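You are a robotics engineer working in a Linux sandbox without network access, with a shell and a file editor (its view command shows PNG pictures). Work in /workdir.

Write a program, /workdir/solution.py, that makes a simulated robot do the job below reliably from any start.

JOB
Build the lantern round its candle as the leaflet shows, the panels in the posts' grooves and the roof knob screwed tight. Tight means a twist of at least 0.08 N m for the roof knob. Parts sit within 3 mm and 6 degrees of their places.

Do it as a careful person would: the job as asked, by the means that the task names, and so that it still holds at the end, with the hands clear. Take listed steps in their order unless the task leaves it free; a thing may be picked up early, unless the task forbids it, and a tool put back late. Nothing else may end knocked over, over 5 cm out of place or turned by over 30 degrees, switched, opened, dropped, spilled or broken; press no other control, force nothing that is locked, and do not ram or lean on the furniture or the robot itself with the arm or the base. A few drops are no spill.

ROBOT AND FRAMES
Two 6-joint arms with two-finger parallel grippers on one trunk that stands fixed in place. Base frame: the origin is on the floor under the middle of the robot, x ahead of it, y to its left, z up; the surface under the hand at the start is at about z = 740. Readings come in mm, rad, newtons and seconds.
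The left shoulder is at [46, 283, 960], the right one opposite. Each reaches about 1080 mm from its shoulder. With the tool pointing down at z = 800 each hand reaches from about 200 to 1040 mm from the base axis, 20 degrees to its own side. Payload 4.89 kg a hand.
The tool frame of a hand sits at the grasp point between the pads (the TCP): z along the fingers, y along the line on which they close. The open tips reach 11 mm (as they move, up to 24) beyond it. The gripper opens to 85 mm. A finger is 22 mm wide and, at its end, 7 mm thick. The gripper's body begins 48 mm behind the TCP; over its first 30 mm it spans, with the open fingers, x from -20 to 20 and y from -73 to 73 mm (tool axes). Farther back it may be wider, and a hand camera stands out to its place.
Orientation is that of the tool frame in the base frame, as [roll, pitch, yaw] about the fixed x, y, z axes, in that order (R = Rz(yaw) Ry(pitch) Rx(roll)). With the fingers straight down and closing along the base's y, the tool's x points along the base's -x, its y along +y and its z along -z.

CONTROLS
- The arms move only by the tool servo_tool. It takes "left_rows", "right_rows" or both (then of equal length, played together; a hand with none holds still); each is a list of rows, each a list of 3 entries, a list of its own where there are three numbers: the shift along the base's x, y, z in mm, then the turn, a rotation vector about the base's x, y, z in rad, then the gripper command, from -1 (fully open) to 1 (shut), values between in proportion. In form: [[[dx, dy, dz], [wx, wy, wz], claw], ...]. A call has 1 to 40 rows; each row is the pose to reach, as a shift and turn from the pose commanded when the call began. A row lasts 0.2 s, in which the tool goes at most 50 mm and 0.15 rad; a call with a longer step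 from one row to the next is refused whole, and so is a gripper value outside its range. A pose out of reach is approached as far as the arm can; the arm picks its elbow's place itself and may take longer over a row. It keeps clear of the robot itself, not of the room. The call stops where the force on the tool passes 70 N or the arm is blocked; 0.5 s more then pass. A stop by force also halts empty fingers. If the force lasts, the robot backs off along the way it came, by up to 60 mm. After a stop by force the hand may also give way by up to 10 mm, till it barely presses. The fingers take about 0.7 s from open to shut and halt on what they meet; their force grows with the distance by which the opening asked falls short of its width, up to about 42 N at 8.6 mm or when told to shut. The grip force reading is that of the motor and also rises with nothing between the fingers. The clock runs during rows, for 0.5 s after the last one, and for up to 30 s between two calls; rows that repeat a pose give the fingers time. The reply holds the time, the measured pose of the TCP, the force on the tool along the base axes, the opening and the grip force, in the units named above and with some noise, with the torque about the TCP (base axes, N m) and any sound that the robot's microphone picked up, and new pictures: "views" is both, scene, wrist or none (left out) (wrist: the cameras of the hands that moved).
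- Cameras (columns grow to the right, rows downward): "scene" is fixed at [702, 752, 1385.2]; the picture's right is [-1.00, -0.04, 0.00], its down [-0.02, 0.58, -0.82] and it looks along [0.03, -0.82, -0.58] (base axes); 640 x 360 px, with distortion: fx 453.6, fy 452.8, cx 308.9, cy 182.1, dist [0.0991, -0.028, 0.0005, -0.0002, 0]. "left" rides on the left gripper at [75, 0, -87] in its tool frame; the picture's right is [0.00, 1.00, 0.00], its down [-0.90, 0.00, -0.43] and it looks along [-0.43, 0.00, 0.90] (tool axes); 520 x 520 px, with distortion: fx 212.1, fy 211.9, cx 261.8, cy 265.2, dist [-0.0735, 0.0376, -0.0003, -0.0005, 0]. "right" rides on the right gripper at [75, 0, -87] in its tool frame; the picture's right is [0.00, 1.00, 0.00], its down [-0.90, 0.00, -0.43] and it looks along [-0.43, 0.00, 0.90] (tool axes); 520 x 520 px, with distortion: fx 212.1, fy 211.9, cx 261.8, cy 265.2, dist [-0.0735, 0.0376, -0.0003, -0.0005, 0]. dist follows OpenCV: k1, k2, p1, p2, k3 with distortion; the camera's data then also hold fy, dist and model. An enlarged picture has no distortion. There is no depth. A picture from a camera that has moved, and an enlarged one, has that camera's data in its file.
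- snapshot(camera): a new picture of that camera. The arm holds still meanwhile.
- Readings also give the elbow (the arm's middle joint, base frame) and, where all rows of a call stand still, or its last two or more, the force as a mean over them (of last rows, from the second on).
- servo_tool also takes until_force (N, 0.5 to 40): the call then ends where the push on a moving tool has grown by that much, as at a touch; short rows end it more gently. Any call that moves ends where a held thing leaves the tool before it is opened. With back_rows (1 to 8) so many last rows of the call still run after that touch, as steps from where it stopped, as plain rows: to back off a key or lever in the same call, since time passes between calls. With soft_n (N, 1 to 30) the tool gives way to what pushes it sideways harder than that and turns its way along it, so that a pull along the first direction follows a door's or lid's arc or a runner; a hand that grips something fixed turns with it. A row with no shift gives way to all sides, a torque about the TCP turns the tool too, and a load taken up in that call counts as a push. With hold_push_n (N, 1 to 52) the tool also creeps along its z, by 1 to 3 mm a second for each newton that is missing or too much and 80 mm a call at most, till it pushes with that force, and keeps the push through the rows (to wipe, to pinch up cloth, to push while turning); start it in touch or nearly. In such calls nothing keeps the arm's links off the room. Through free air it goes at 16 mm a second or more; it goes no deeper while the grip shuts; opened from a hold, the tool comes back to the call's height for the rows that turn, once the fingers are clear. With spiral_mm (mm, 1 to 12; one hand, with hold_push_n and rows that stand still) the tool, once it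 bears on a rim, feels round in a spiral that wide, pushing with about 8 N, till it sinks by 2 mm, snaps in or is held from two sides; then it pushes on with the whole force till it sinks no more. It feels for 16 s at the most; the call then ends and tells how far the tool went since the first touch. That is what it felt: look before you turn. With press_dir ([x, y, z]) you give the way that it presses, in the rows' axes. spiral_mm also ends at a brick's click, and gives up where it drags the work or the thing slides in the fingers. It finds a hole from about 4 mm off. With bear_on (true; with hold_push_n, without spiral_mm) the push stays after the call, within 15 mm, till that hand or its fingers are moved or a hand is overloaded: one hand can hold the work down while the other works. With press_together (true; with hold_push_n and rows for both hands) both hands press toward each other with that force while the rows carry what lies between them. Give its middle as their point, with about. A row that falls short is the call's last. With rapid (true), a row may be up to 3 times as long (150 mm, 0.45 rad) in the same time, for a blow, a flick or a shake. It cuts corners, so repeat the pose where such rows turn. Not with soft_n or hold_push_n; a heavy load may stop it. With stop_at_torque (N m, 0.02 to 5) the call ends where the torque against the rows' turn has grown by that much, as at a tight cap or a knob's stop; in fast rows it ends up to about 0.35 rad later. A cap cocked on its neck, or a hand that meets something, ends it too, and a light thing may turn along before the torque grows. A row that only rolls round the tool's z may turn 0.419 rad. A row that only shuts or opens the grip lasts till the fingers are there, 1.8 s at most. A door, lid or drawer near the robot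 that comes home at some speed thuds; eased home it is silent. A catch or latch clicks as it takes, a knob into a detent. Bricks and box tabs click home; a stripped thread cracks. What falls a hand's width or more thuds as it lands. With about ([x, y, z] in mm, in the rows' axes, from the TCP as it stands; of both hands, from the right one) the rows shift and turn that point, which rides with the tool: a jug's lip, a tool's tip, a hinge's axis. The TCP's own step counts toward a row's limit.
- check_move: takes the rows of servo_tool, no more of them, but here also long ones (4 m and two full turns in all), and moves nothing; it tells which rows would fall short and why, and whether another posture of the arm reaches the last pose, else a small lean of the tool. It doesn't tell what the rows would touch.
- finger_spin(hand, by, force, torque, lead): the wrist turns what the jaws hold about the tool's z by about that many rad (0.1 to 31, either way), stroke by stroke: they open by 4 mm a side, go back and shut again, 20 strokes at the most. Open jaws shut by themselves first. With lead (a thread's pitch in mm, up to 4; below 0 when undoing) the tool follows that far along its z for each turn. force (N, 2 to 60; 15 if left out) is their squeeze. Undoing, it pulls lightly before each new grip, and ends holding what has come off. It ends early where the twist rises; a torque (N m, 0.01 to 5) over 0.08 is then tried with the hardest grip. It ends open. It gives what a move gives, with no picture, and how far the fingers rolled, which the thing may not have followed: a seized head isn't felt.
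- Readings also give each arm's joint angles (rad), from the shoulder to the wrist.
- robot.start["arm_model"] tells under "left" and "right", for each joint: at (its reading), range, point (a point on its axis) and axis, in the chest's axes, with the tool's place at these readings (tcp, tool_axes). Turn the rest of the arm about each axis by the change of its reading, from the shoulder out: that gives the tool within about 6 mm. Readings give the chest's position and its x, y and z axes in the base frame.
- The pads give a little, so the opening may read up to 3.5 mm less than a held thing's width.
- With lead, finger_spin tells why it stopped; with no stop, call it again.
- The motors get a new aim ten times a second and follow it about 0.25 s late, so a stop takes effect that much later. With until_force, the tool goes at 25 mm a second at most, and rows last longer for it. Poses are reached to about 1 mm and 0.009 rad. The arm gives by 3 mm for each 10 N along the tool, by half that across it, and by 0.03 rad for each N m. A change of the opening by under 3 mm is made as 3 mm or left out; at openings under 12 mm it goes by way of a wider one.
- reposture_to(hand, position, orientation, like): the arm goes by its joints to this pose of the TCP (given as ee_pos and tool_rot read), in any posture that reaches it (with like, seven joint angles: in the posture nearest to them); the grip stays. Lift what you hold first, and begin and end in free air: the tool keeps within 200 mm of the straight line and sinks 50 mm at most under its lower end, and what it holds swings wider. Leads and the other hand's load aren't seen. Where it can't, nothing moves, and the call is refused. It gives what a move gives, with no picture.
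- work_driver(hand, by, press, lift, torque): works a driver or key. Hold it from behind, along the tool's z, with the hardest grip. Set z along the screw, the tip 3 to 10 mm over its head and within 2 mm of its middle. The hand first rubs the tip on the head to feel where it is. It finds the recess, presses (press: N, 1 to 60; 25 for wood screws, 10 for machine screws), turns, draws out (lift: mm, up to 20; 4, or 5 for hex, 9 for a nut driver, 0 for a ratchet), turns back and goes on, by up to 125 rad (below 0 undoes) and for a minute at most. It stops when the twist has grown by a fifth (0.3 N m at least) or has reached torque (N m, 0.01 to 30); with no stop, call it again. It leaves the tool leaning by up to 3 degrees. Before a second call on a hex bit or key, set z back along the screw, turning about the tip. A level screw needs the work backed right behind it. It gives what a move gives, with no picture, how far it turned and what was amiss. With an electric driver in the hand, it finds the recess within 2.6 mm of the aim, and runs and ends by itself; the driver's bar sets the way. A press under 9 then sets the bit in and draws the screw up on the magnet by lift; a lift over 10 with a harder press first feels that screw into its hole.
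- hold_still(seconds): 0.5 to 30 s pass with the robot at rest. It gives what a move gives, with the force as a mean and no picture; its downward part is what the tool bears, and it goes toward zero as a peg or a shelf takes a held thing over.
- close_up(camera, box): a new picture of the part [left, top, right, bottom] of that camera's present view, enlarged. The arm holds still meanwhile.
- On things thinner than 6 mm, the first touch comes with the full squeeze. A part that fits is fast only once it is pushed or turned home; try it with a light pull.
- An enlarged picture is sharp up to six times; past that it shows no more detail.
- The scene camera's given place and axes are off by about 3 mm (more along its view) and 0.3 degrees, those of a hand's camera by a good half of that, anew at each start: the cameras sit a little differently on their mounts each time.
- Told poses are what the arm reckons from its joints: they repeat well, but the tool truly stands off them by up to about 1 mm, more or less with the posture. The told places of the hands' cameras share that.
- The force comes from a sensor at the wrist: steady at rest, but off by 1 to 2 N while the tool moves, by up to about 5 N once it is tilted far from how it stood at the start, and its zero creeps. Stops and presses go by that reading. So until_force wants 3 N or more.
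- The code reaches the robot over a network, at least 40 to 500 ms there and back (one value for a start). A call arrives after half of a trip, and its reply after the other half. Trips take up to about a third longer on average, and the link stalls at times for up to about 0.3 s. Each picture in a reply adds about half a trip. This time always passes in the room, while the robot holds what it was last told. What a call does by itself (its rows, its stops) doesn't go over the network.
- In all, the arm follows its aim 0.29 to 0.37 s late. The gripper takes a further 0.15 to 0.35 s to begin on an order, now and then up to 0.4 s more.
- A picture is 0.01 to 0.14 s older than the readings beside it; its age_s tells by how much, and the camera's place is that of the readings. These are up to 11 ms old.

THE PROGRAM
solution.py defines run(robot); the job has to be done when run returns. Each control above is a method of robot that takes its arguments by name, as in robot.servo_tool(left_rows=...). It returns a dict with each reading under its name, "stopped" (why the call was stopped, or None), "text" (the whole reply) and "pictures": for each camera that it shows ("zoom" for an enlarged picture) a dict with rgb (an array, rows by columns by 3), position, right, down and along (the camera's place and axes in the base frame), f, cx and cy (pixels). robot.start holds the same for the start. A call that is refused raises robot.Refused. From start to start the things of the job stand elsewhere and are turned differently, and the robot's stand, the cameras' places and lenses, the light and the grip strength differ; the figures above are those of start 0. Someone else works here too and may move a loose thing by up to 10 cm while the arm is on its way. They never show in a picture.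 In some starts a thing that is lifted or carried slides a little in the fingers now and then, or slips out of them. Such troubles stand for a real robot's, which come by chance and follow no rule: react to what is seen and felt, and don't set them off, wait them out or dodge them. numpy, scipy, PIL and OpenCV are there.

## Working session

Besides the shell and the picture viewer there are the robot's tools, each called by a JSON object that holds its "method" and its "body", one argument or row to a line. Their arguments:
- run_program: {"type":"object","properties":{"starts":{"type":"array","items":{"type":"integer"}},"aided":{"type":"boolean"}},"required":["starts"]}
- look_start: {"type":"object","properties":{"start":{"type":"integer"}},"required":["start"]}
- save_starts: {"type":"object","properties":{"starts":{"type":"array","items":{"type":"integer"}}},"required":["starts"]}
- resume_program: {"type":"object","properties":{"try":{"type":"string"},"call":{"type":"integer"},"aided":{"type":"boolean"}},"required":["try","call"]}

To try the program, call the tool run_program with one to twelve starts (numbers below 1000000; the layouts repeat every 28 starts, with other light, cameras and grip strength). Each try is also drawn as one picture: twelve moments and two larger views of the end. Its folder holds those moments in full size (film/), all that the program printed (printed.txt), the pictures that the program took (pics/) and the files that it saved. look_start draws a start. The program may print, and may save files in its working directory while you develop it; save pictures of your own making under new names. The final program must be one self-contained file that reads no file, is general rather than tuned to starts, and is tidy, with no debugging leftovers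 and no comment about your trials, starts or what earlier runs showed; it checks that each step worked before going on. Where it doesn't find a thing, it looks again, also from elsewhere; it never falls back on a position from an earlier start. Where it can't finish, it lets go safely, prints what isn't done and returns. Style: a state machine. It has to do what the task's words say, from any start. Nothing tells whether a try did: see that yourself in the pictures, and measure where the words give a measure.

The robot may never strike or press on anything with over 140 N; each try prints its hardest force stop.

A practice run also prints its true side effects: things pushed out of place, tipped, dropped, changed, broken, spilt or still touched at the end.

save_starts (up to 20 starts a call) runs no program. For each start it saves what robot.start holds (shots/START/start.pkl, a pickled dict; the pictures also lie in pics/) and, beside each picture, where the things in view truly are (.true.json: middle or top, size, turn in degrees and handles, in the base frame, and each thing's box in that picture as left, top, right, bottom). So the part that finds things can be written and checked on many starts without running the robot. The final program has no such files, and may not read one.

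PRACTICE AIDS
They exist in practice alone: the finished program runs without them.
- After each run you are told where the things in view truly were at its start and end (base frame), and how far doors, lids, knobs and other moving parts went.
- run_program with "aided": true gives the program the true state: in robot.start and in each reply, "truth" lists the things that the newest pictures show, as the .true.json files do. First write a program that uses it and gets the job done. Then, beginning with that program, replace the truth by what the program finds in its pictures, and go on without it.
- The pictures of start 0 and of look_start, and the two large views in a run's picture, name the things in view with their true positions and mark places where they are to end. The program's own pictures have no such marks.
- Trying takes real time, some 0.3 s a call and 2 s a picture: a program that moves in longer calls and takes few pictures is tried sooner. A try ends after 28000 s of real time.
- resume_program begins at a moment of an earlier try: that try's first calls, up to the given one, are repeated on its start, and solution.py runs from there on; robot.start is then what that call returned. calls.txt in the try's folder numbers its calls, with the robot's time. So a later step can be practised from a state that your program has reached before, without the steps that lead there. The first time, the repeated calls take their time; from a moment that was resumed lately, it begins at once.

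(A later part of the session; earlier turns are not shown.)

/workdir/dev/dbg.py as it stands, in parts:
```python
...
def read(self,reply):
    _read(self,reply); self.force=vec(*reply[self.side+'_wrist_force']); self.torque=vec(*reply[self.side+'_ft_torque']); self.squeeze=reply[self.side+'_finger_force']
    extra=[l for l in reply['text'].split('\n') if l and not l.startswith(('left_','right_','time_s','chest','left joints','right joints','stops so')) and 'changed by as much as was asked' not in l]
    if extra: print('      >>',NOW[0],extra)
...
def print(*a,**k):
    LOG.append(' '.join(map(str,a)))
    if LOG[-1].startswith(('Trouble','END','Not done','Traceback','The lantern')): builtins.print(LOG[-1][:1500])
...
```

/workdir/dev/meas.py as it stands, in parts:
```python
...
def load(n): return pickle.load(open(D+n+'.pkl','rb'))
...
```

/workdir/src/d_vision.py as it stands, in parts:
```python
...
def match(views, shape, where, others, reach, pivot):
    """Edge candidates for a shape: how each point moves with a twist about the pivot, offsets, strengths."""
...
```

{"method": "run_program", "body": {
  "starts": [63,66,75,81,67,69,70,60,65,82],
  "aided": true
}}

```text
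start 63: the program ran to its end; ended at 1145 s after 496 calls; force stops 0; side effects: none; picture: runs/018_start63/film.png
truly, at the start (base frame, mm): candle dish middle [953.0, -438.0, 757.0], turned 95.0 degrees; pillar candle middle [907.0, -586.0, 787.0], turned 67.0 degrees; corner post middle [852.0, 63.0, 823.0], turned -90.0 degrees; crossed panel middle [770.0, 200.0, 810.0], turned -90.0 degrees; corner post middle [852.0, -3.0, 823.0], turned -180.0 degrees; crossed panel middle [820.0, 200.0, 810.0], turned -90.0 degrees; corner post middle [918.0, 63.0, 823.0], turned 0.0 degrees; crossed panel middle [870.0, 200.0, 810.0], turned -90.0 degrees; corner post middle [918.0, -3.0, 823.0], turned -90.0 degrees; crossed panel middle [920.0, 200.0, 810.0], turned -90.0 degrees; top frame middle [718.0, 27.0, 758.0], turned -90.0 degrees; lantern roof middle [725.0, -355.0, 792.0], turned -90.0 degrees; cupola dome middle [850.0, -407.0, 756.0], turned 55.0 degrees; roof knob middle [829.0, -588.0, 762.0], turned -167.0 degrees; lantern base middle [775.0, -165.0, 764.0], turned -90.0 degrees
truly, at the end (base frame, mm): candle dish middle [775.0, -165.0, 781.0], turned 96.0 degrees; pillar candle middle [776.0, -165.0, 816.0], turned 148.0 degrees; corner post middle [833.0, -106.0, 831.0], turned -180.0 degrees; crossed panel middle [833.0, -165.0, 836.0], turned -89.0 degrees; corner post middle [833.0, -223.0, 831.0], turned 91.0 degrees; crossed panel middle [717.0, -165.0, 836.0], turned -89.0 degrees; corner post middle [717.0, -107.0, 831.0], turned -90.0 degrees; crossed panel middle [775.0, -223.0, 836.0], turned 0.0 degrees; corner post middle [717.0, -223.0, 831.0], turned 0.0 degrees; crossed panel middle [774.0, -107.0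, 836.0], turned 1.0 degrees; top frame middle [775.0, -165.0, 904.0], turned -89.0 degrees; lantern roof middle [775.0, -165.0, 948.0], turned -88.0 degrees; cupola dome middle [776.0, -165.0, 974.0], turned 76.0 degrees; roof knob middle [775.0, -165.0, 994.0], turned 136.0 degrees
The lantern is built and its knob is tight.
END 496 calls 165 pics t1145 r1669 built 15

start 66: the program ran to its end; ended at 1140 s after 513 calls; force stops 0; side effects: none; picture: runs/018_start66/film.png
truly, at the start (base frame, mm): candle dish middle [968.0, -237.0, 755.0], turned 145.0 degrees; pillar candle middle [880.0, -205.0, 787.0], turned -90.0 degrees; corner post middle [852.0, 263.0, 823.0], turned -90.0 degrees; crossed panel middle [770.0, 400.0, 810.0], turned -90.0 degrees; corner post middle [852.0, 197.0, 823.0], turned -180.0 degrees; crossed panel middle [820.0, 400.0, 810.0], turned -90.0 degrees; corner post middle [918.0, 263.0, 823.0], turned 0.0 degrees; crossed panel middle [870.0, 400.0, 810.0], turned -90.0 degrees; corner post middle [918.0, 197.0, 823.0], turned -90.0 degrees; crossed panel middle [920.0, 400.0, 810.0], turned -90.0 degrees; top frame middle [718.0, 227.0, 758.0], turned -90.0 degrees; lantern roof middle [725.0, -155.0, 792.0], turned -90.0 degrees; cupola dome middle [746.0, -388.0, 756.0], turned 162.0 degrees; roof knob middle [823.0, -336.0, 762.0], turned 63.0 degrees; lantern work board middle [785.0, 35.0, 754.0], turned -90.0 degrees; lantern base middle [775.0, 35.0, 764.0], turned -90.0 degrees
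truly, at the end (base frame, mm): candle dish middle [775.0, 35.0, 781.0], turned 130.0 degrees; pillar candle middle [775.0, 36.0, 816.0], turned -8.0 degrees; corner post middle [833.0, 93.0, 831.0], turned -180.0 degrees; crossed panel middle [717.0, 34.0, 836.0], turned 90.0 degrees; corner post middle [833.0, -23.0, 831.0], turned 90.0 degrees; crossed panel middle [775.0, -24.0, 836.0], turned -180.0 degrees; corner post middle [717.0, -23.0, 831.0], turned 0.0 degrees; crossed panel middle [775.0, 93.0, 836.0], turned -180.0 degrees; corner post middle [717.0, 93.0, 831.0], turned -90.0 degrees; crossed panel middle [834.0, 35.0, 836.0], turned 90.0 degrees; top frame middle [775.0, 35.0, 904.0], turned -90.0 degrees; lantern roof middle [775.0, 35.0, 948.0], turned -90.0 degrees; cupola dome middle [775.0, 34.0, 974.0], turned -179.0 degrees; roof knob middle [775.0, 35.0, 994.0], turned 24.0 degrees
Trouble: the dish has left the fingers
Trouble: the post does not come free
The lantern is built and its knob is tight.
END 513 calls 188 pics t1140 r1719 built 15

start 75: the program ran to its end; ended at 1063 s after 504 calls; force stops 0; side effects: none; picture: runs/018_start75/film.png
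truly, at the start (base frame, mm): candle dish middle [974.0, -298.0, 754.0], turned 11.0 degrees; pillar candle middle [903.0, -228.0, 787.0], turned 92.0 degrees; corner post middle [852.0, 263.0, 823.0], turned -90.0 degrees; crossed panel middle [770.0, 400.0, 810.0], turned -90.0 degrees; corner post middle [852.0, 197.0, 823.0], turned 180.0 degrees; crossed panel middle [820.0, 400.0, 810.0], turned -90.0 degrees; corner post middle [918.0, 263.0, 823.0], turned 0.0 degrees; crossed panel middle [870.0, 400.0, 810.0], turned -90.0 degrees; corner post middle [918.0, 197.0, 823.0], turned -90.0 degrees; crossed panel middle [920.0, 400.0, 810.0], turned -90.0 degrees; top frame middle [718.0, 227.0, 758.0], turned -90.0 degrees; lantern roof middle [725.0, -155.0, 792.0], turned -90.0 degrees; cupola dome middle [870.0, -360.0, 756.0], turned -20.0 degrees; roof knob middle [785.0, -400.0, 762.0], turned 139.0 degrees
truly, at the end (base frame, mm): candle dish middle [775.0, 35.0, 781.0], turned 11.0 degrees; pillar candle middle [776.0, 35.0, 816.0], turned 173.0 degrees; corner post middle [833.0, 93.0, 831.0], turned -180.0 degrees; crossed panel middle [717.0, 34.0, 836.0], turned 90.0 degrees; corner post middle [833.0, -23.0, 831.0], turned 90.0 degrees; crossed panel middle [775.0, -23.0, 836.0], turned -179.0 degrees; corner post middle [717.0, -23.0, 831.0], turned 0.0 degrees; crossed panel middle [775.0, 93.0, 836.0], turned -180.0 degrees; corner post middle [717.0, 93.0, 831.0], turned -90.0 degrees; crossed panel middle [833.0, 35.0, 836.0], turned 90.0 degrees; top frame middle [775.0, 35.0, 904.0], turned -90.0 degrees; lantern roof middle [775.0, 35.0, 948.0], turned -89.0 degrees; cupola dome middle [774.0, 34.0, 974.0], turned -69.0 degrees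; roof knob middle [775.0, 35.0, 994.0], turned 106.0 degrees
The lantern is built and its knob is tight.
END 504 calls 160 pics t1063 r1635 built 15

start 81: the program ran to its end; ended at 1047 s after 510 calls; force stops 0; side effects: none; picture: runs/018_start81/film.png
truly, at the start (base frame, mm): candle dish middle [963.0, -441.0, 757.0], turned 141.0 degrees; pillar candle middle [769.0, -517.0, 787.0], turned -38.0 degrees; corner post middle [852.0, 63.0, 823.0], turned -90.0 degrees; crossed panel middle [770.0, 200.0, 810.0], turned -90.0 degrees; corner post middle [852.0, -3.0, 823.0], turned -180.0 degrees; crossed panel middle [820.0, 200.0, 810.0], turned -90.0 degrees; corner post middle [918.0, 63.0, 823.0], turned 0.0 degrees; crossed panel middle [870.0, 200.0, 810.0], turned -90.0 degrees; corner post middle [918.0, -3.0, 823.0], turned -90.0 degrees; crossed panel middle [920.0, 200.0, 810.0], turned -90.0 degrees; top frame middle [718.0, 27.0, 758.0], turned -90.0 degrees; lantern roof middle [725.0, -355.0, 792.0], turned -90.0 degrees; cupola dome middle [848.0, -520.0, 756.0], turned -71.0 degrees; roof knob middle [676.0, -468.0, 762.0], turned 83.0 degrees; lantern base middle [775.0, -165.0, 764.0], turned -90.0 degrees; lantern work board middle [785.0, -165.0, 754.0], turned -90.0 degrees
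truly, at the end (base frame, mm): candle dish middle [775.0, -165.0, 781.0], turned 140.0 degrees; pillar candle middle [775.0, -165.0, 816.0], turned -39.0 degrees; corner post middle [833.0, -107.0, 831.0], turned 180.0 degrees; crossed panel middle [833.0, -165.0, 836.0], turned -90.0 degrees; corner post middle [833.0, -223.0, 831.0], turned 90.0 degrees; crossed panel middle [717.0, -165.0, 836.0], turned -90.0 degrees; corner post middle [717.0, -107.0, 831.0], turned -90.0 degrees; crossed panel middle [775.0, -223.0, 836.0], turned 0.0 degrees; corner post middle [717.0, -223.0, 831.0], turned 0.0 degrees; crossed panel middle [775.0, -107.0, 836.0], turned 0.0 degrees; top frame middle [775.0, -165.0, 904.0], turned -90.0 degrees; lantern roof middle [775.0, -165.0, 948.0], turned -91.0 degrees; cupola dome middle [775.0, -164.0, 974.0], turned -33.0 degrees; roof knob middle [775.0, -165.0, 994.0], turned 22.0 degrees
The lantern is built and its knob is tight.
END 510 calls 178 pics t1047 r1704 built 15

start 67: the program ran to its end; ended at 967 s after 477 calls; force stops 0; side effects: none; picture: runs/018_start67/film.png
truly, at the start (base frame, mm): candle dish middle [858.0, -184.0, 757.0], turned 116.0 degrees; pillar candle middle [708.0, -278.0, 787.0], turned 16.0 degrees; corner post middle [852.0, 263.0, 823.0], turned -90.0 degrees; crossed panel middle [770.0, 400.0, 810.0], turned -90.0 degrees; corner post middle [852.0, 197.0, 823.0], turned -180.0 degrees; crossed panel middle [820.0, 400.0, 810.0], turned -90.0 degrees; corner post middle [918.0, 263.0, 823.0], turned 0.0 degrees; crossed panel middle [870.0, 400.0, 810.0], turned -90.0 degrees; corner post middle [918.0, 197.0, 823.0], turned -90.0 degrees; crossed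 panel middle [920.0, 400.0, 810.0], turned -90.0 degrees; top frame middle [718.0, 227.0, 758.0], turned -90.0 degrees; lantern roof middle [725.0, -155.0, 792.0], turned -90.0 degrees; cupola dome middle [823.0, -405.0, 756.0], turned -106.0 degrees; roof knob middle [851.0, -318.0, 762.0], turned 11.0 degrees; lantern base middle [775.0, 35.0, 764.0], turned -90.0 degrees
truly, at the end (base frame, mm): candle dish middle [775.0, 35.0, 781.0], turned 116.0 degrees; pillar candle middle [775.0, 35.0, 816.0], turned 96.0 degrees; corner post middle [832.0, 94.0, 831.0], turned -179.0 degrees; crossed panel middle [717.0, 34.0, 836.0], turned 91.0 degrees; corner post middle [834.0, -22.0, 831.0], turned 91.0 degrees; crossed panel middle [776.0, -23.0, 836.0], turned -179.0 degrees; corner post middle [717.0, -24.0, 831.0], turned 1.0 degrees; crossed panel middle [774.0, 93.0, 836.0], turned -179.0 degrees; corner post middle [716.0, 92.0, 831.0], turned -89.0 degrees; crossed panel middle [833.0, 36.0, 836.0], turned 91.0 degrees; top frame middle [775.0, 35.0, 904.0], turned -89.0 degrees; lantern roof middle [775.0, 35.0, 948.0], turned -89.0 degrees; cupola dome middle [775.0, 35.0, 974.0], turned -45.0 degrees; roof knob middle [775.0, 35.0, 994.0], turned -26.0 degrees
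The lantern is built and its knob is tight.
END 477 calls 158 pics t967 r1545 built 15

start 69: the program ran to its end; ended at 995 s after 475 calls; force stops 0; side effects: none; picture: runs/018_start69/film.png
truly, at the start (base frame, mm): candle dish middle [622.0, -37.0, 757.0], turned 85.0 degrees; pillar candle middle [745.0, -352.0, 787.0], turned 176.0 degrees; corner post middle [852.0, 263.0, 823.0], turned -90.0 degrees; crossed panel middle [770.0, 400.0, 810.0], turned -90.0 degrees; corner post middle [852.0, 197.0, 823.0], turned -180.0 degrees; crossed panel middle [820.0, 400.0, 810.0], turned -90.0 degrees; corner post middle [918.0, 263.0, 823.0], turned 0.0 degrees; crossed panel middle [870.0, 400.0, 810.0], turned -90.0 degrees; corner post middle [918.0, 197.0, 823.0], turned -90.0 degrees; crossed panel middle [920.0, 400.0, 810.0], turned -90.0 degrees; top frame middle [718.0, 227.0, 758.0], turned -90.0 degrees; lantern roof middle [725.0, -155.0, 792.0], turned -90.0 degrees; cupola dome middle [876.0, -223.0, 756.0], turned 36.0 degrees; roof knob middle [940.0, -298.0, 762.0], turned -44.0 degrees; lantern base middle [775.0, 35.0, 764.0], turned -90.0 degrees; lantern work board middle [785.0, 35.0, 754.0], turned -90.0 degrees
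truly, at the end (base frame, mm): candle dish middle [775.0, 35.0, 781.0], turned 105.0 degrees; pillar candle middle [774.0, 35.0, 816.0], turned -104.0 degrees; corner post middle [833.0, 93.0, 831.0], turned 180.0 degrees; crossed panel middle [717.0, 35.0, 836.0], turned 90.0 degrees; corner post middle [833.0, -23.0, 831.0], turned 90.0 degrees; crossed panel middle [775.0, -23.0, 836.0], turned 180.0 degrees; corner post middle [717.0, -23.0, 831.0], turned 0.0 degrees; crossed panel middle [776.0, 93.0, 836.0], turned -180.0 degrees; corner post middle [717.0, 93.0, 831.0], turned -90.0 degrees; crossed panel middle [833.0, 35.0, 836.0], turned 90.0 degrees; top frame middle [775.0, 35.0, 904.0], turned -90.0 degrees; lantern roof middle [776.0, 35.0, 948.0], turned -91.0 degrees; cupola dome middle [776.0, 34.0, 974.0], turned -60.0 degrees; roof knob middle [776.0, 35.0, 994.0], turned -86.0 degrees
The lantern is built and its knob is tight.
END 475 calls 156 pics t995 r1575 built 15

start 70: the program ran to its end; ended at 1377 s after 567 calls; force stops 0; side effects: none; picture: runs/018_start70/film.png
truly, at the start (base frame, mm): candle dish middle [954.0, -268.0, 757.0], turned 82.0 degrees; pillar candle middle [851.0, -368.0, 787.0], turned -43.0 degrees; corner post middle [852.0, 263.0, 823.0], turned -90.0 degrees; crossed panel middle [770.0, 400.0, 810.0], turned -90.0 degrees; corner post middle [852.0, 197.0, 823.0], turned -180.0 degrees; crossed panel middle [820.0, 400.0, 810.0], turned -90.0 degrees; corner post middle [918.0, 263.0, 823.0], turned 0.0 degrees; crossed panel middle [870.0, 400.0, 810.0], turned -90.0 degrees; corner post middle [918.0, 197.0, 823.0], turned -90.0 degrees; crossed panel middle [920.0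, 400.0, 810.0], turned -90.0 degrees; top frame middle [718.0, 227.0, 758.0], turned -90.0 degrees; lantern roof middle [725.0, -155.0, 792.0], turned -90.0 degrees; cupola dome middle [736.0, -350.0, 756.0], turned 4.0 degrees; roof knob middle [733.0, -269.0, 762.0], turned 114.0 degrees; lantern base middle [775.0, 35.0, 764.0], turned -90.0 degrees; lantern work board middle [785.0, 35.0, 754.0], turned -90.0 degrees
truly, at the end (base frame, mm): candle dish middle [774.0, 35.0, 781.0], turned 82.0 degrees; pillar candle middle [774.0, 35.0, 816.0], turned 36.0 degrees; corner post middle [717.0, 93.0, 831.0], turned -90.0 degrees; crossed panel middle [717.0, 35.0, 836.0], turned 90.0 degrees; corner post middle [833.0, -23.0, 831.0], turned 90.0 degrees; crossed panel middle [775.0, -23.0, 836.0], turned 180.0 degrees; corner post middle [717.0, -23.0, 831.0], turned 0.0 degrees; crossed panel middle [775.0, 93.0, 836.0], turned 180.0 degrees; crossed panel middle [833.0, 35.0, 836.0], turned 90.0 degrees; top frame middle [775.0, 35.0, 904.0], turned -90.0 degrees; lantern roof middle [775.0, 34.0, 948.0], turned -90.0 degrees; cupola dome middle [775.0, 33.0, 974.0], turned -2.0 degrees; roof knob middle [775.0, 34.0, 994.0], turned -5.0 degrees
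Trouble: the dish is not to be found
Trouble: the roof has left the fingers
Trouble: the dome has left the fingers
The lantern is built and its knob is tight.
END 567 calls 190 pics t1377 r1962 built 15

start 60: the program ran to its end; ended at 1018 s after 478 calls; force stops 0; side effects: none; picture: runs/018_start60/film.png
truly, at the start (base frame, mm): candle dish middle [880.0, -215.0, 757.0], turned -90.0 degrees; pillar candle middle [902.0, -314.0, 787.0], turned -179.0 degrees; corner post middle [852.0, 163.0, 823.0], turned -90.0 degrees; crossed panel middle [770.0, 300.0, 810.0], turned -90.0 degrees; corner post middle [852.0, 97.0, 823.0], turned -180.0 degrees; crossed panel middle [820.0, 300.0, 810.0], turned -90.0 degrees; corner post middle [918.0, 163.0, 823.0], turned 0.0 degrees; crossed panel middle [870.0, 300.0, 810.0], turned -90.0 degrees; corner post middle [918.0, 97.0, 823.0], turned -90.0 degrees; crossed panel middle [920.0, 300.0, 810.0], turned -90.0 degrees; top frame middle [718.0, 127.0, 758.0], turned -90.0 degrees; lantern roof middle [725.0, -255.0, 792.0], turned -90.0 degrees; cupola dome middle [900.0, -427.0, 756.0], turned -70.0 degrees; roof knob middle [728.0, -364.0, 762.0], turned -83.0 degrees; lantern base middle [775.0, -65.0, 764.0], turned -90.0 degrees; lantern work board middle [785.0, -65.0, 754.0], turned -90.0 degrees
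truly, at the end (base frame, mm): candle dish middle [775.0, -64.0, 781.0], turned -11.0 degrees; pillar candle middle [775.0, -65.0, 816.0], turned -179.0 degrees; corner post middle [833.0, -7.0, 831.0], turned 180.0 degrees; crossed panel middle [775.0, -7.0, 836.0], turned -180.0 degrees; corner post middle [717.0, -123.0, 831.0], turned 0.0 degrees; crossed panel middle [717.0, -65.0, 836.0], turned 90.0 degrees; corner post middle [833.0, -123.0, 831.0], turned 90.0 degrees; crossed panel middle [775.0, -123.0, 836.0], turned -180.0 degrees; corner post middle [717.0, -7.0, 831.0], turned -90.0 degrees; crossed panel middle [833.0, -65.0, 836.0], turned 90.0 degrees; top frame middle [775.0, -65.0, 904.0], turned -90.0 degrees; lantern roof middle [775.0, -65.0, 948.0], turned -90.0 degrees; cupola dome middle [776.0, -65.0, 974.0], turned -50.0 degrees; roof knob middle [775.0, -65.0, 994.0], turned -120.0 degrees
The lantern is built and its knob is tight.
END 478 calls 160 pics t1018 r1575 built 15

start 65: the program ran to its end; ended at 1040 s after 502 calls; force stops 0; side effects: none; picture: runs/018_start65/film.png
truly, at the start (base frame, mm): candle dish middle [880.0, -215.0, 757.0], turned -90.0 degrees; pillar candle middle [798.0, -479.0, 787.0], turned 115.0 degrees; corner post middle [852.0, 163.0, 823.0], turned -90.0 degrees; crossed panel middle [770.0, 300.0, 810.0], turned -90.0 degrees; corner post middle [852.0, 97.0, 823.0], turned -180.0 degrees; crossed panel middle [820.0, 300.0, 810.0], turned -90.0 degrees; corner post middle [918.0, 163.0, 823.0], turned 0.0 degrees; crossed panel middle [870.0, 300.0, 810.0], turned -90.0 degrees; corner post middle [918.0, 97.0, 823.0], turned -90.0 degrees; crossed panel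 middle [920.0, 300.0, 810.0], turned -90.0 degrees; top frame middle [718.0, 127.0, 758.0], turned -90.0 degrees; lantern roof middle [725.0, -255.0, 792.0], turned -90.0 degrees; cupola dome middle [880.0, -427.0, 756.0], turned -94.0 degrees; roof knob middle [739.0, -362.0, 762.0], turned -25.0 degrees; lantern base middle [775.0, -65.0, 764.0], turned -90.0 degrees; lantern work board middle [785.0, -65.0, 754.0], turned -90.0 degrees
truly, at the end (base frame, mm): candle dish middle [774.0, -64.0, 781.0], turned -90.0 degrees; pillar candle middle [775.0, -65.0, 816.0], turned 118.0 degrees; corner post middle [717.0, -123.0, 831.0], turned -1.0 degrees; crossed panel middle [717.0, -65.0, 836.0], turned 90.0 degrees; corner post middle [717.0, -7.0, 831.0], turned -90.0 degrees; crossed panel middle [774.0, -123.0, 836.0], turned 180.0 degrees; corner post middle [833.0, -123.0, 831.0], turned 90.0 degrees; crossed panel middle [776.0, -7.0, 836.0], turned 180.0 degrees; corner post middle [833.0, -7.0, 831.0], turned 179.0 degrees; crossed panel middle [833.0, -65.0, 836.0], turned 90.0 degrees; top frame middle [775.0, -65.0, 904.0], turned -90.0 degrees; lantern roof middle [775.0, -65.0, 948.0], turned -91.0 degrees; cupola dome middle [775.0, -65.0, 974.0], turned -74.0 degrees; roof knob middle [775.0, -65.0, 994.0], turned -57.0 degrees
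Trouble: the roof has left the fingers
The lantern is built and its knob is tight.
END 502 calls 165 pics t1040 r1634 built 15

start 82: the program ran to its end; ended at 979 s after 474 calls; force stops 0; side effects: none; picture: runs/018_start82/film.png
truly, at the start (base frame, mm): candle dish middle [880.0, -215.0, 757.0], turned -90.0 degrees; pillar candle middle [931.0, -305.0, 787.0], turned 127.0 degrees; corner post middle [852.0, 163.0, 823.0], turned -90.0 degrees; crossed panel middle [770.0, 300.0, 810.0], turned -90.0 degrees; corner post middle [852.0, 97.0, 823.0], turned -180.0 degrees; crossed panel middle [820.0, 300.0, 810.0], turned -90.0 degrees; corner post middle [918.0, 163.0, 823.0], turned 0.0 degrees; crossed panel middle [870.0, 300.0, 810.0], turned -90.0 degrees; corner post middle [918.0, 97.0, 823.0], turned -90.0 degrees; crossed panel middle [920.0, 300.0, 810.0], turned -90.0 degrees; top frame middle [718.0, 127.0, 758.0], turned -90.0 degrees; lantern roof middle [725.0, -255.0, 792.0], turned -90.0 degrees; cupola dome middle [851.0, -499.0, 756.0], turned 100.0 degrees; roof knob middle [748.0, -478.0, 762.0], turned 166.0 degrees
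truly, at the end (base frame, mm): candle dish middle [775.0, -65.0, 781.0], turned -89.0 degrees; pillar candle middle [776.0, -65.0, 816.0], turned 127.0 degrees; corner post middle [717.0, -123.0, 831.0], turned 0.0 degrees; crossed panel middle [775.0, -7.0, 836.0], turned -180.0 degrees; corner post middle [717.0, -7.0, 831.0], turned -90.0 degrees; crossed panel middle [717.0, -65.0, 836.0], turned 90.0 degrees; corner post middle [833.0, -123.0, 831.0], turned 90.0 degrees; crossed panel middle [775.0, -123.0, 836.0], turned -180.0 degrees; corner post middle [833.0, -7.0, 831.0], turned -180.0 degrees; crossed panel middle [833.0, -65.0, 836.0], turned 90.0 degrees; top frame middle [775.0, -65.0, 904.0], turned -90.0 degrees; lantern roof middle [775.0, -65.0, 948.0], turned -89.0 degrees; cupola dome middle [774.0, -66.0, 974.0], turned -52.0 degrees; roof knob middle [775.0, -65.0, 994.0], turned 112.0 degrees
The lantern is built and its knob is tight.
END 474 calls 159 pics t979 r1635 built 15
```

```bash
cd /workdir/dev; cat > rep.py <<'E'
import sys,re,collections,glob
for run in sorted(sum([glob.glob('/workdir/runs/'+a) for a in sys.argv[1:]],[])):
    L=open(run+'/log.txt').read().split('\n'); st=None; part=None; out=[]; feels=0; low=collections.defaultdict(dict); notes=[]; visits=collections.Counter(); lf=0
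    for l in L:
        if l.startswith('===='):
            if part: out.append(f'{part}{feels}'+(f'/{lf}' if lf>2 else ''))
            part=l.split()[1][:3]+l.split()[-15 if 0 else (3 if 'top frame' in l else 2)][0].upper(); feels=0; lf=0
        elif l.startswith('['): st=l.split()[-1]; visits[st]+=1
        elif 'feel ' in l and st=='enter': feels+=1
        elif 'feel ' in l and st=='lower': lf+=1
        elif l.startswith('Trouble'): notes.append(l[9:])
        elif '>>' in l:
            for m in re.findall(r"'([^']*)'",l):
                if not m.startswith(('fingers rolled','strokes','stopped: the twist')) and not(st in('enter','lower') and 'push' in m): notes.append(f'{st}:'+m[:60])
        m=re.match(r'    v(\d+) (\S+) (\S+) n',l)
        if m and st in('view_seat','sight','pick','bring','enter','release','inspect'):
            k=(st,m[2],m[1]); low[k]=max(float(m[3]),low.get(k,0))
    out.append(f'{part}{feels}')
    print(run.split('/')[-1],' '.join(out),'surveys',visits['survey'])
    print('   low:',' '.join(f'{k[0][:4]}.{k[1]}.v{k[2]}={v}' for k,v in low.items() if v<(0.45 if k[0]=='inspect' else 0.68)))
    c=collections.Counter(re.sub(r'\d+','#',n) for n in notes)
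    if c: print('   notes:','; '.join(f'{n}'+(f' x{k}' if k>1 else '') for n,k in c.items()))
E
python3 rep.py '018*'
```

```text
018_start60 disR1 canR1 posL1 posL1 posL1 posL1 panL3 panL2 panL2 panL2 topL1 rooR1 domR1 knoR1 surveys 1
   low: sigh.top.v083=0.49
   notes: enter:left hand out of reach, approached as far as the arm can: ro x10; lower:left hand out of reach, approached as far as the arm can: ro
018_start63 disR1 canR1 posR1 posR1 posL1 posR1 panR2 panL2 panL4 panL2 topL1 rooR1 domR1 knoR1 surveys 1
   low: sigh.candle.v049=0.65 pick.candle.v051=0.6 sigh.panel.v076=0.67
   notes: enter:left hand out of reach, approached as far as the arm can: ro x9; lower:left hand out of reach, approached as far as the arm can: ro
018_start65 disR1 canR0 canR1 posL2 posL1 posL1 posL1 panL2 panL2 panL2 panL2 topL1 rooR0 rooR1 domR1 knoR1 surveys 3
   low: pick.candle.v042=0.27 pick.post.v058=0.66 brin.post.v059=0.67
   notes: enter:left hand out of reach, approached as far as the arm can: ro x4; lower:left hand out of reach, approached as far as the arm can: ro; bring:stopped in row # (right hand): the held thing left the tool;; the roof has left the fingers
018_start66 disR0 canR0 canR1 posL0 posL1 posL1 posL1 posL1 panL2 panL2 panL2 panL2 topL1 rooL1 domR1 knoR1 surveys 4
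   low: pick.candle.v053=0.12 pick.top.v069=0.57
   notes: enter:stopped in row # (right hand): the held thing left the tool;; the dish has left the fingers; the post does not come free
018_start67 disR1 canR1 posL1 posL1 posL1 posL1 panL2 panL2 panL2 panL2 topL1 rooL1 domR1 knoR3 surveys 1
   low: pick.post.v082=0.65 ente.lantern.v153=0.66 ente.lantern.v155=0.67
018_start69 disR1 canR1 posL1 posL1 posL1 posL1 panL2 panL2 panL2 panL2 topL1 rooL1 domR1 knoR2 knoL0 surveys 1
   low: ente.lantern.v148=0.42 view.lantern.v150=0.59
   notes: enter:right hand out of reach, approached as far as the arm can: r x4
018_start70 disR1 canR1 posL1 posL1 posL1 posL1 panL2 panL2 panL2 panL2/3 topL1 rooL0 rooL1 domR0 domR1 knoR4 knoR0 surveys 4
   low: view.lantern.v184=0.56
   notes: the dish is not to be found; bring:heard: thud; bring:stopped in row # (left hand): the held thing left the tool;; the roof has left the fingers; pick:stopped in row # (right hand): the held thing left the tool;; the dome has left the fingers; enter:right hand out of reach, approached as far as the arm can: r x8
018_start75 disR1 canR1 posL1 posL5 posL1 posL1 panL2 panL2 panL2 panL2 topL1 rooL1 domR1 knoR7 surveys 1
   low: ente.lantern.v064=0.67
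   notes: enter:right hand out of reach, approached as far as the arm can: r x14
018_start81 disR2 canR1 posR1 posR1 posL3 posR3 panR2 panL2 panL2 panL2 topL1 rooR1 domR1 knoR1 surveys 1
   low: sigh.panel.v081=0.67 brin.lantern.v088=0.66 pick.post.v098=0.64 ente.lantern.v175=0.63
   notes: enter:left hand out of reach, approached as far as the arm can: ro x6
018_start82 disR1 canR1 posL1 posL1 posL1 posL1 panL2 panL2 panL2 panL2 topL1 rooR1 domR1 knoR1 surveys 1
   low: view.roof.v150=0.65
   notes: enter:left hand out of reach, approached as far as the arm can: ro x4; lower:left hand out of reach, approached as far as the arm can: ro
```

```bash
cd /workdir/runs; show(){ awk -v a="$2" -v n="$3" '$0~a&&!f{f=1} f&&c++<n' $1/log.txt | cut -c1-${4:-230}; echo; }; grep -n "\] tighten" -B32 018_start69/log.txt | grep -v " n[67] " | cut -c1-250 | head -34; sed -n '/\] tighten/,$p' 018_start69/log.txt | grep -v -E "v15[2-9]|v16" | cut -c1-200 | head -30; echo; grep -h "out of reach" 018_start60/log.txt 018_start63/log.txt | cut -c60-260 | sed -n '1p;4p;9p;12p;15p'
```

```text
627-        TRUE knob [940.0, -298.0, 776.0] yaw -44.0 tilt 0 | off [-0.7  0.4  0.2] 0.0 mine tilt 0.0
628-[430 t734 r1145] bring
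632-    v146 lantern 0.80 n3 d[-0.16  0.44  0.  ] r[ 0.   0.  -0.1] at [774.78  34.92 749.  ] y-0.2 t[0. 0.]
633-        TRUE knob [774.0, 34.0, 1019.0] yaw 56.0 tilt 0 | off [-0.3  0.6 -0.8] 0.0 mine tilt 10.8
634-[433 t741 r1155] enter
635-      >> 743.8 ['right hand out of reach, approached as far as the arm can: row 2 (row 2: joint 3 at its end (1 is at the shoulder); short by 3.0 mm and 0.052 rad)']
637-    v147 lantern 0.68 n3 d[0.35 0.18 0.  ] r[0.  0.  0.1] at [775.13  35.1  749.  ] y-0.1 t[0. 0.]
638-        TRUE knob [773.0, 34.0, 1007.0] yaw 56.0 tilt 4 | off [ 0.   0.4 -0.7] 0.0 mine tilt 6.7
639-      >> 746.7 ['right hand out of reach, approached as far as the arm can: row 2 (row 2: joint 3 at its end (1 is at the shoulder); short by 4.0 mm and 0.105 rad)']
640-      feel 9.5 STOP rel [0.33 0.11 3.56] y0.2 t[-2.8 -4.9] F[ 0.2  0.6 -2.5] T[-0.02  0.03  0.01]
641-      >> 751.5 ['right hand out of reach, approached as far as the arm can: row 1 (row 1: joint 3 at its end (1 is at the shoulder); short by 3.0 mm and 0.052 rad)']
643-    v148 lantern 0.42 n3 d[1.67 0.4  0.  ] r[0.  0.  0.6] at [776.79  35.5  749.  ] y0.5 t[0. 0.]
644-        TRUE panel [717.0, 35.0, 836.0] yaw 90.0 tilt 0 | off [-1.8  0.2 -0.5] 0.1 mine tilt 0.0
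645-        TRUE panel [775.0, -23.0, 837.0] yaw -180.0 tilt 0 | off [-1.9 -0.5  0.5] -0.3 mine tilt 0.0
646-        TRUE post [717.0, -23.0, 831.0] yaw 0.0 tilt 0 | off [-2.2  0.1  0. ] -0.6 mine tilt 0.0
647-        TRUE panel [833.0, 35.0, 836.0] yaw 90.0 tilt 0 | off [-2.3 -1.2 -0.5] -0.2 mine tilt 0.0
648-        TRUE top frame [775.0, 34.0, 904.0] yaw -90.0 tilt 0 | off [-1.4 -1.5  0. ] -0.6 mine tilt 0.0
649-        TRUE roof [774.0, 34.0, 954.0] yaw -90.0 tilt 0 | off [-2.6 -1.   6.3] -0.7 mine tilt 0.0
650-        TRUE dome [775.0, 34.0, 980.0] yaw 17.0 tilt 0 | off [-2. -1.  6.] 0.0 mine tilt 0.0
651-        TRUE knob [774.0, 33.0, 1006.0] yaw 56.0 tilt 0 | off [-0.  -0.1 -0.6] 0.0 mine tilt 5.7
652-        TRUE base [775.0, 35.0, 764.0] yaw -90.0 tilt 0 | off [-1.8 -0.5  0. ] -0.5 mine tilt 0.0
653-      >> 755.0 ['right hand out of reach, approached as far as the arm can: row 2 (row 2: joint 3 at its end (1 is at the shoulder); short by 5.0 mm and 0.087 rad)']
654-      feel 9.5 STOP rel [-1.27 -0.34  1.02] y-0.4 t[-3.2 -4.8] F[0.4 0.7 0.8] T[0.01 0.   0.01]
655-[445 t758 r1187] lower
656-      feel 7.5 STOP rel [-1.53 -0.46  1.02] y-0.3 t[-3.3 -4.7] F[0.6 0.6 1.2] T[ 0.01 -0.03  0.02]
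657:[446 t760 r1191] tighten
658-      >> 829.5 ['fingers rolled: 19.024', 'strokes: 7']
659-      >> 897.6 ['fingers rolled: 15.708', 'strokes: 6']
660-      >> 937.1 ['fingers rolled: 4.852', 'strokes: 4', 'stopped: the twist at the wrist rose to the torque asked for']
661-[451 t937 r1508] release
662-    v149 knob 0.87 n2 d[-0.56 -0.86 -0.  ] r[0. 0. 0.] at [776.05  34.16 981.  ] y0.5 t[0. 0.]
663-    v149 knob 0.90 n5 d[ 0.24  1.01 -4.87] r[-4.2 -4.6 -0. ] at [776.37  34.61 983.21] y0.5 t[-7.8 -0.6]
664-    v149 knob 0.90 n5 d[ 0.24  1.01 -4.87] r[-4.2 -4.6 -0. ] at [776.37  34.61 983.21] y0.5 t[-7.8 -0.6]
665-        TRUE panel [775.0, -23.0, 836.0] yaw -179.0 tilt 0 | off [-1.9 -0.5 -0.5] 0.7 mine tilt 0.0
[446 t760 r1191] tighten
      >> 829.5 ['fingers rolled: 19.024', 'strokes: 7']
      >> 897.6 ['fingers rolled: 15.708', 'strokes: 6']
      >> 937.1 ['fingers rolled: 4.852', 'strokes: 4', 'stopped: the twist at the wrist rose to the torque asked for']
[451 t937 r1508] release
    v149 knob 0.87 n2 d[-0.56 -0.86 -0.  ] r[0. 0. 0.] at [776.05  34.16 981.  ] y0.5 t[0. 0.]
    v149 knob 0.90 n5 d[ 0.24  1.01 -4.87] r[-4.2 -4.6 -0. ] at [776.37  34.61 983.21] y0.5 t[-7.8 -0.6]
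    v149 knob 0.90 n5 d[ 0.24  1.01 -4.87] r[-4.2 -4.6 -0. ] at [776.37  34.61 983.21] y0.5 t[-7.8 -0.6]
        TRUE panel [775.0, -23.0, 836.0] yaw -179.0 tilt 0 | off [-1.9 -0.5 -0.5] 0.7 mine tilt 0.0
        TRUE knob [776.0, 35.0, 994.0] yaw -83.0 tilt 0 | off [ 1.4  0.5 -2.1] 0.0 mine tilt 7.9
[454 t941 r1513] choose
==================== knob left [ 772.8   34.4 1009.2] yaw 1 lean 8 -> [ 776.6   35.  1013.2] yaw -59 lean 0
[455 t947 r1518] view_seat
    v150 lantern 0.59 n3 d[-0.27  0.    0.  ] r[ 0.   0.  -0.6] at [776.53  35.5  749.  ] y-0.1 t[0. 0.]
    v150 roof 0.78 n3 d[ 0.67  0.08 -0.  ] r[ 0.   0.  -0.3] at [777.02  35.1  905.  ] y-0.2 t[0. 0.]
        TRUE panel [776.0, 93.0, 836.0] yaw -180.0 tilt 0 | off [-1.8 -0.3 -0.5] 0.2 mine tilt 0.0
        TRUE post [717.0, 93.0, 831.0] yaw -90.0 tilt 0 | off [-1.6 -0.5  0. ] 0.4 mine tilt 0.0
        TRUE base [775.0, 35.0, 764.0] yaw -90.0 tilt 0 | off [-1.5 -0.5  0. ] 0.1 mine tilt 0.0
[458 t952 r1523] sight
    v151 knob 1.00 n5 d[ 1.69  0.57 -1.08] r[-0.2 -0.8 -0. ] at [778.24  35.14 982.16] y60.5 t[-8.6 -0.4]
        TRUE knob [776.0, 35.0, 994.0] yaw -83.0 tilt 0 | off [-0.3 -0.1 -1. ] 0.0 mine tilt 8.7
[461 t956 r1527] pick
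        TRUE knob [776.0, 35.0, 994.0] yaw -83.0 tilt 0 | off [-0.6 -0.  -0.6] 0.0 mine tilt 10.8
[466 t964 r1531] tighten
      >> 977.5 ['fingers rolled: 0.017', 'strokes: 2', 'stopped: the twist at the wrist rose to the torque asked for']
[467 t978 r1553] release
[470 t981 r1557] choose
[470 t981 r1557] choose
[470 t981 r1557] inspect
        TRUE post [833.0, 93.0, 831.0] yaw 180.0 tilt 0 | off [-1.7 -0.5  0. ] -1.8 mine tilt 0.0

as the arm can: row 2 (row 2: joint 3 at its end (1 is at the shoulder); short by 5.0 mm and 0.07 rad)']
as the arm can: row 1 (row 1: joint 3 at its end (1 is at the shoulder); short by 7.0 mm and 0.052 rad)']
as the arm can: row 1 (row 1: joint 3 at its end (1 is at the shoulder); short by 6.0 mm and 0.035 rad)']
as the arm can: row 1 (row 1: joint 3 at its end (1 is at the shoulder); short by 4.0 mm and 0.0 rad)']
as the arm can: row 1 (row 1: joint 3 at its end (1 is at the shoulder); short by 8.0 mm and 0.052 rad)']
```

```bash
cd /workdir/runs; grep -E "^====.*panel" 018_start6[035]/log.txt | cut -c1-150; awk '/^====.*panel/{c++} c==1' 018_start60/log.txt | sed -n '/\] bring/,$p' | grep -v -E "lantern|TRUE (post|base|dish|can)" | cut -c1-215 | sed 's/left hand out of reach, approached as far as the arm can//' | head -50; python3 - <<'E'
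import pickle
s=pickle.load(open('/workdir/shots/0/start.pkl','rb')); print(s['arm_model']['left']['range'])
E
```

```text
018_start60/log.txt:==================== panel left [919.8 297.9 873.8] yaw 89 lean 10 -> [832.2 -61.7 899.8] yaw -90 lean 10
018_start60/log.txt:==================== panel left [769.5 300.  872.2] yaw 90 lean 0 -> [774.5  -5.7 898.2] yaw 0 lean 0
018_start60/log.txt:==================== panel left [869.6 297.8 873.8] yaw 89 lean 10 -> [ 771.2 -122.3  899.8] yaw -0 lean 10
018_start60/log.txt:==================== panel left [819.6 299.9 872.2] yaw 90 lean 0 -> [715.8 -64.3 898.2] yaw -90 lean 0
018_start63/log.txt:==================== panel right [768.8 196.1 874.5] yaw 90 lean 20 -> [ 833.2 -169.9  900.5] yaw 90 lean 20
018_start63/log.txt:==================== panel left [920.8 201.8 873.8] yaw -91 lean 10 -> [ 773.  -107.4  899.8] yaw -0 lean 10
018_start63/log.txt:==================== panel left [870.8 204.1 874.5] yaw -90 lean 20 -> [ 769.1 -222.8  900.5] yaw -0 lean 20
018_start63/log.txt:==================== panel left [818.9 201.4 873.8] yaw -90 lean 10 -> [ 714.8 -162.6  899.8] yaw -90 lean 10
018_start65/log.txt:==================== panel left [920.4 296.4 873.8] yaw 89 lean 10 -> [832.2 -64.1 899.8] yaw -90 lean 10
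018_start65/log.txt:==================== panel left [870.3 298.3 872.2] yaw 90 lean 0 -> [774.5  -8.1 898.2] yaw -0 lean 0
018_start65/log.txt:==================== panel left [820.2 294.  874.5] yaw 90 lean 20 -> [ 770.2 -124.2  900.5] yaw -0 lean 20
018_start65/log.txt:==================== panel left [770.2 298.4 872.2] yaw 90 lean 0 -> [716.4 -65.9 898.2] yaw -90 lean 0
[234 t432 r729] bring
    v095 panel 0.92 n6 d[-0.07 -0.43 -0.  ] r[ 0.3 -0.2 -0. ] at [843.15 -70.91 916.96] y89.5 t[-5.2  3.1]
    v095 panel 0.92 n6 d[-0.08 -0.45  0.03] r[ 0.4 -0.2 -0. ] at [843.14 -70.86 916.98] y89.5 t[-5.1  3.1]
        TRUE panel [838.0, -68.0, 974.0] yaw 90.0 tilt 6 | off [ 0.  -0.2 -0. ] 0.5 mine tilt 5.9
[237 t440 r738] enter
      >> 442.1 [': row 2 (row 2: joint 3 at its end (1 is at the shoulder); short by 5.0 mm and 0.07 rad)']
    v096 panel 0.91 n6 d[ 0.   -0.09  0.21] r[ 0.1  0.2 -0. ] at [832.36 -61.78 903.65] y89.5 t[-4.2  1. ]
    v096 panel 0.91 n6 d[-0.   -0.09  0.25] r[ 0.1  0.2 -0. ] at [832.37 -61.75 903.68] y89.5 t[-4.2  1. ]
        TRUE panel [829.0, -61.0, 961.0] yaw 90.0 tilt 4 | off [ 0.8 -0.2  0.1] 0.4 mine tilt 4.3
      >> 445.6 [': row 1 (row 1: the arm is stretched; short by 4.0 mm and 0.035 rad)']
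      feel 9.5 STOP rel [  1.89   0.44 121.96] y0.2 t[-0.4  3.1] F[0.3 0.1 1.1] T[-0.01  0.04  0.  ]
      >> 449.6 [': row 1 (row 1: joint 3 at its end (1 is at the shoulder); short by 6.0 mm and 0.035 rad)']
    v097 panel 0.96 n6 d[ 0.04  0.02 -0.13] r[-0. -0.  0.] at [831.35 -60.85 904.24] y90.0 t[-3.1 -0.8]
    v097 panel 0.96 n6 d[ 0.04  0.01 -0.15] r[-0. -0.  0.] at [831.35 -60.85 904.22] y90.0 t[-3.1 -0.8]
        TRUE panel [829.0, -62.0, 962.0] yaw 90.0 tilt 3 | off [ 0.5 -0.5  0.3] -0.1 mine tilt 3.2
      >> 453.1 [': row 1 (row 1: joint 3 at its end (1 is at the shoulder); short by 7.0 mm and 0.052 rad)']
      feel 9.5 free rel [  1.24   0.53 117.27] y0.2 t[-0.9  3.1] F[ 0.  -0.2  0.1] T[-0.03 -0.02 -0.01]
      >> 457.6 [': row 1 (row 1: joint 3 at its end (1 is at the shoulder); short by 6.0 mm and 0.035 rad)']
    v098 panel 0.94 n6 d[-0.01  0.15  0.26] r[ 0.2  0.  -0. ] at [830.38 -63.13 902.2 ] y90.0 t[-3. -1.]
    v098 panel 0.94 n6 d[-0.01  0.17  0.31] r[ 0.2  0.  -0. ] at [830.38 -63.06 902.26] y90.0 t[-3. -1.]
        TRUE panel [828.0, -65.0, 960.0] yaw 90.0 tilt 3 | off [ 0.5 -1.   0.2] -0.1 mine tilt 3.2
      >> 460.9 [': row 1 (row 1: joint 3 at its end (1 is at the shoulder); short by 8.0 mm and 0.052 rad)']
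      feel 9.5 free rel [ -2.26   0.23 115.18] y0.3 t[-1.   3.1] F[ 0.3 -0.4  0.1] T[ 0.01  0.05 -0.01]
[255 t465 r775] lower
      >> 465.6 [': row 1 (row 1: joint 3 at its end (1 is at the shoulder); short by 8.0 mm and 0.052 rad)']
      feel 105.4 free rel [0.39 0.49 5.93] y0.2 t[-0.9  2.7] F[0.6 0.  0.1] T[-0.05 -0.01 -0.01]
      feel 12.4 STOP rel [0.47 0.39 0.63] y0.2 t[-0.8  2.7] F[ 1.1 -0.3  1.3] T[-0.05  0.05 -0.02]
[259 t476 r801] release
    v099 panel 0.87 n3 d[-0.13 -0.81 -0.  ] r[ 0.   0.  -0.2] at [832.15 -64.49 779.  ] y89.6 t[0. 0.]
    v099 panel 0.87 n3 d[-0.13 -0.81 -0.  ] r[ 0.   0.  -0.2] at [832.15 -64.49 779.  ] y89.6 t[0. 0.]
[262 t480 r805] choose
[262 t480 r805] choose
[[-2.96706, 2.96706], [-1.65806, 1.95477], [0.0, 0.0], [0.03491, 2.86234], [-1.15192, 4.76475], [-2.96706, 2.96706], [-3.05433, 3.05433]]
```

```bash
cd /workdir/runs; grep -B12 "does not come free" 018_start66/log.txt | cut -c1-200; for r in 65 66; do grep -A12 -E "v0(42|53) candle 0.(27|12)" 018_start$r/log.txt | grep -E "TRUE|candle" | head -3 | cut -c1-170; done; echo; sed -n '1,/not to be found/p' 018_start70/log.txt | grep -E "dish" | awk '$3>0.45' | cut -c1-150 | head -30;  sed -n '/not to be found/,/^====/p' 018_start70/log.txt | grep -E "dish" | awk '$3>0.5' | cut -c1-150 | head
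```

```text
    v068 top 0.84 n3 d[-0.25 -0.07  0.  ] r[ 0.  0. -1.] at [852.18 262.75 749.  ] y0.1 t[0. 0.]
    v068 top 0.66 n3 d[-0.26 -0.06  0.  ] r[ 0.  0. -1.] at [852.17 262.76 749.  ] y90.2 t[0. 0.]
    v068 top 0.81 n3 d[-0.26 -0.05  0.  ] r[ 0.   0.  -0.9] at [852.17 262.77 749.  ] y-179.8 t[0. 0.]
        TRUE post [852.0, 263.0, 823.0] yaw -90.0 tilt 0 | off [-0.4  0.2  4. ] -1.2 mine tilt 0.0
[127 t264 r527] pick
    v069 post 0.80 n3 d[-2.16 -1.31  0.  ] r[ 0.  -0.  -8.6] at [917.47 194.23 749.  ] y-98.8 t[-0.  0.]
    v069 top 0.57 n3 d[2.08 0.26 0.  ] r[-0.   0.   0.1] at [919.55 194.49 749.  ] y-98.7 t[-0.  0.]
    v069 top 0.56 n3 d[1.82 0.32 0.  ] r[ 0.  -0.  -1.1] at [919.28 194.55 749.  ] y-9.8 t[-0.  0.]
    v069 top 0.53 n3 d[1.87 0.42 0.  ] r[ 0.  -0.  -0.6] at [919.34 194.65 749.  ] y80.6 t[-0.  0.]
    v069 top 0.55 n3 d[-1.99  0.29  0.  ] r[-0.   0.   0.1] at [915.48 194.52 749.  ] y171.4 t[-0.  0.]
        TRUE post [918.0, 197.0, 823.0] yaw -90.0 tilt 0 | off [0.5 2.8 4. ] 8.8 mine tilt 0.0
      stop [915.8 194.7 896.3] yaw -8 lean 10 [-3.9  0.2  6.9]
Trouble: the post does not come free
    v042 candle 0.27 n2 d[-1.05 -1.11 -0.  ] r[0. 0. 0.] at [ 795.96 -479.93  749.  ] y0.0 t[-0.  0.]
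        TRUE candle [800.0, -389.0, 787.0] yaw 119.0 tilt 0 | off [ 3.  89.8 -0.5] 0.0 mine tilt 0.0
    v044 candle 0.01 n2 d[-0.11 -0.42 -0.  ] r[0. 0. 0.] at [ 796.9  -479.24  749.  ] y0.0 t[-0.  0.]
    v053 candle 0.12 n2 d[-4.08  1.53  0.  ] r[0. 0. 0.] at [ 875.02 -203.2   749.  ] y-80.0 t[0. 0.]
        TRUE candle [861.0, -260.0, 787.0] yaw -87.0 tilt 0 | off [-18.1 -55.3  -0.5] 0.0 mine tilt 0.0
    v055 candle 0.11 n2 d[ 0.14 -3.47  0.  ] r[0. 0. 0.] at [ 879.25 -208.2   749.  ] y-80.0 t[0. 0.]

    v011 dish 0.58 n5 d[ 0.93  1.56 10.11] r[ -6.8 -27.1   0. ] at [999.46 207.1  760.09] y0.0 t[-26.    6.6]
    v028 dish 0.60 n2 d[0.85 2.02 0.  ] r[0. 0. 0.] at [ 946.47 -265.5   749.  ] y0.0 t[0. 0.]
    v028 dish 0.77 n5 d[  6.53  -2.57 -11.68] r[ 7.7 -0.8  0. ] at [ 952.27 -268.96  737.4 ] y0.0 t[-0.8 -7.6]
    v028 dish 0.47 n5 d[-0.51 -0.14 -0.44] r[11.3  1.8  0. ] at [ 568.85 -128.    748.73] y0.0 t[  1.8 -11.3]
    v028 dish 0.54 n5 d[-6.54  1.33 -2.12] r[ 8.7 17.7  0. ] at [558.51 -76.93 747.37] y0.0 t[17.4 -8.5]
    v032 dish 0.70 n5 d[ 7.47 -0.16  0.01] r[-6.3 -2.5 -0. ] at [ 960.11 -270.06  737.35] y0.2 t[-3.2 -1.3]
    v032 dish 0.71 n5 d[ 6.36  1.49 -3.73] r[0.7 5.  0. ] at [ 957.89 -267.37  733.71] y-0.3 t[ 4.2 -8.4]
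    v035 dish 0.64 n2 d[4.55 0.62 0.  ] r[0. 0. 0.] at [ 952.25 -268.47  749.  ] y0.0 t[0. 0.]
    v035 dish 0.86 n5 d[ 2.31  0.51 -5.12] r[ 0.8 13.4  0. ] at [ 948.05 -268.46  744.11] y0.0 t[13.3 -0.8]
    v036 dish 0.60 n5 d[ 1.47 -0.84 -1.97] r[-2.3 -0.4  0. ] at [ 949.57 -269.64  742.13] y-0.3 t[12.9  1.5]
    v036 dish 0.65 n5 d[ 2.27 -0.93 -4.26] r[-1.9 -1.1  0. ] at [ 950.48 -269.67  739.81] y-0.2 t[12.2  1. ]
    v040 dish 0.55 n2 d[1.64 2.32 0.  ] r[0. 0. 0.] at [ 946.45 -265.    749.  ] y0.0 t[0. 0.]
    v040 dish 0.78 n5 d[  8.81  -4.78 -11.36] r[-2.7 10.1  0. ] at [ 952.13 -272.49  737.78] y0.0 t[10.1  2.6]
    v041 dish 0.56 n5 d[ 1.45 -0.31 -1.67] r[ 0.2 -1.2 -0. ] at [ 953.76 -272.77  736.08] y-0.0 t[8.9 2.5]
    v041 dish 0.58 n5 d[ 2.29 -0.58 -3.3 ] r[ 0.5 -1.7 -0. ] at [ 954.67 -273.    734.44] y0.0 t[8.4 2.2]
Trouble: the dish is not to be found
Trouble: the dish is not to be found
    v044 dish 0.87 n2 d[0.71 0.93 0.  ] r[0. 0. 0.] at [ 951.12 -269.    749.  ] y0.0 t[0. 0.]
    v044 dish 0.86 n5 d[ 0.8   2.23 -2.93] r[6.6 3.1 0. ] at [ 950.75 -266.72  746.14] y0.0 t[ 3.1 -6.6]
    v046 dish 0.96 n2 d[0.37 0.39 0.  ] r[0. 0. 0.] at [ 951.49 -268.61  749.  ] y0.0 t[0. 0.]
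        TRUE dish [954.0, -268.0, 757.0] yaw 82.0 tilt 0 | off [ 2.5  0.6 -0.5] 0.0 mine tilt 0.0
==================== dish right [ 951.5 -268.6  775.8] yaw -0 lean 0 -> [774.   34.7 799.8] yaw -0 lean 0
```

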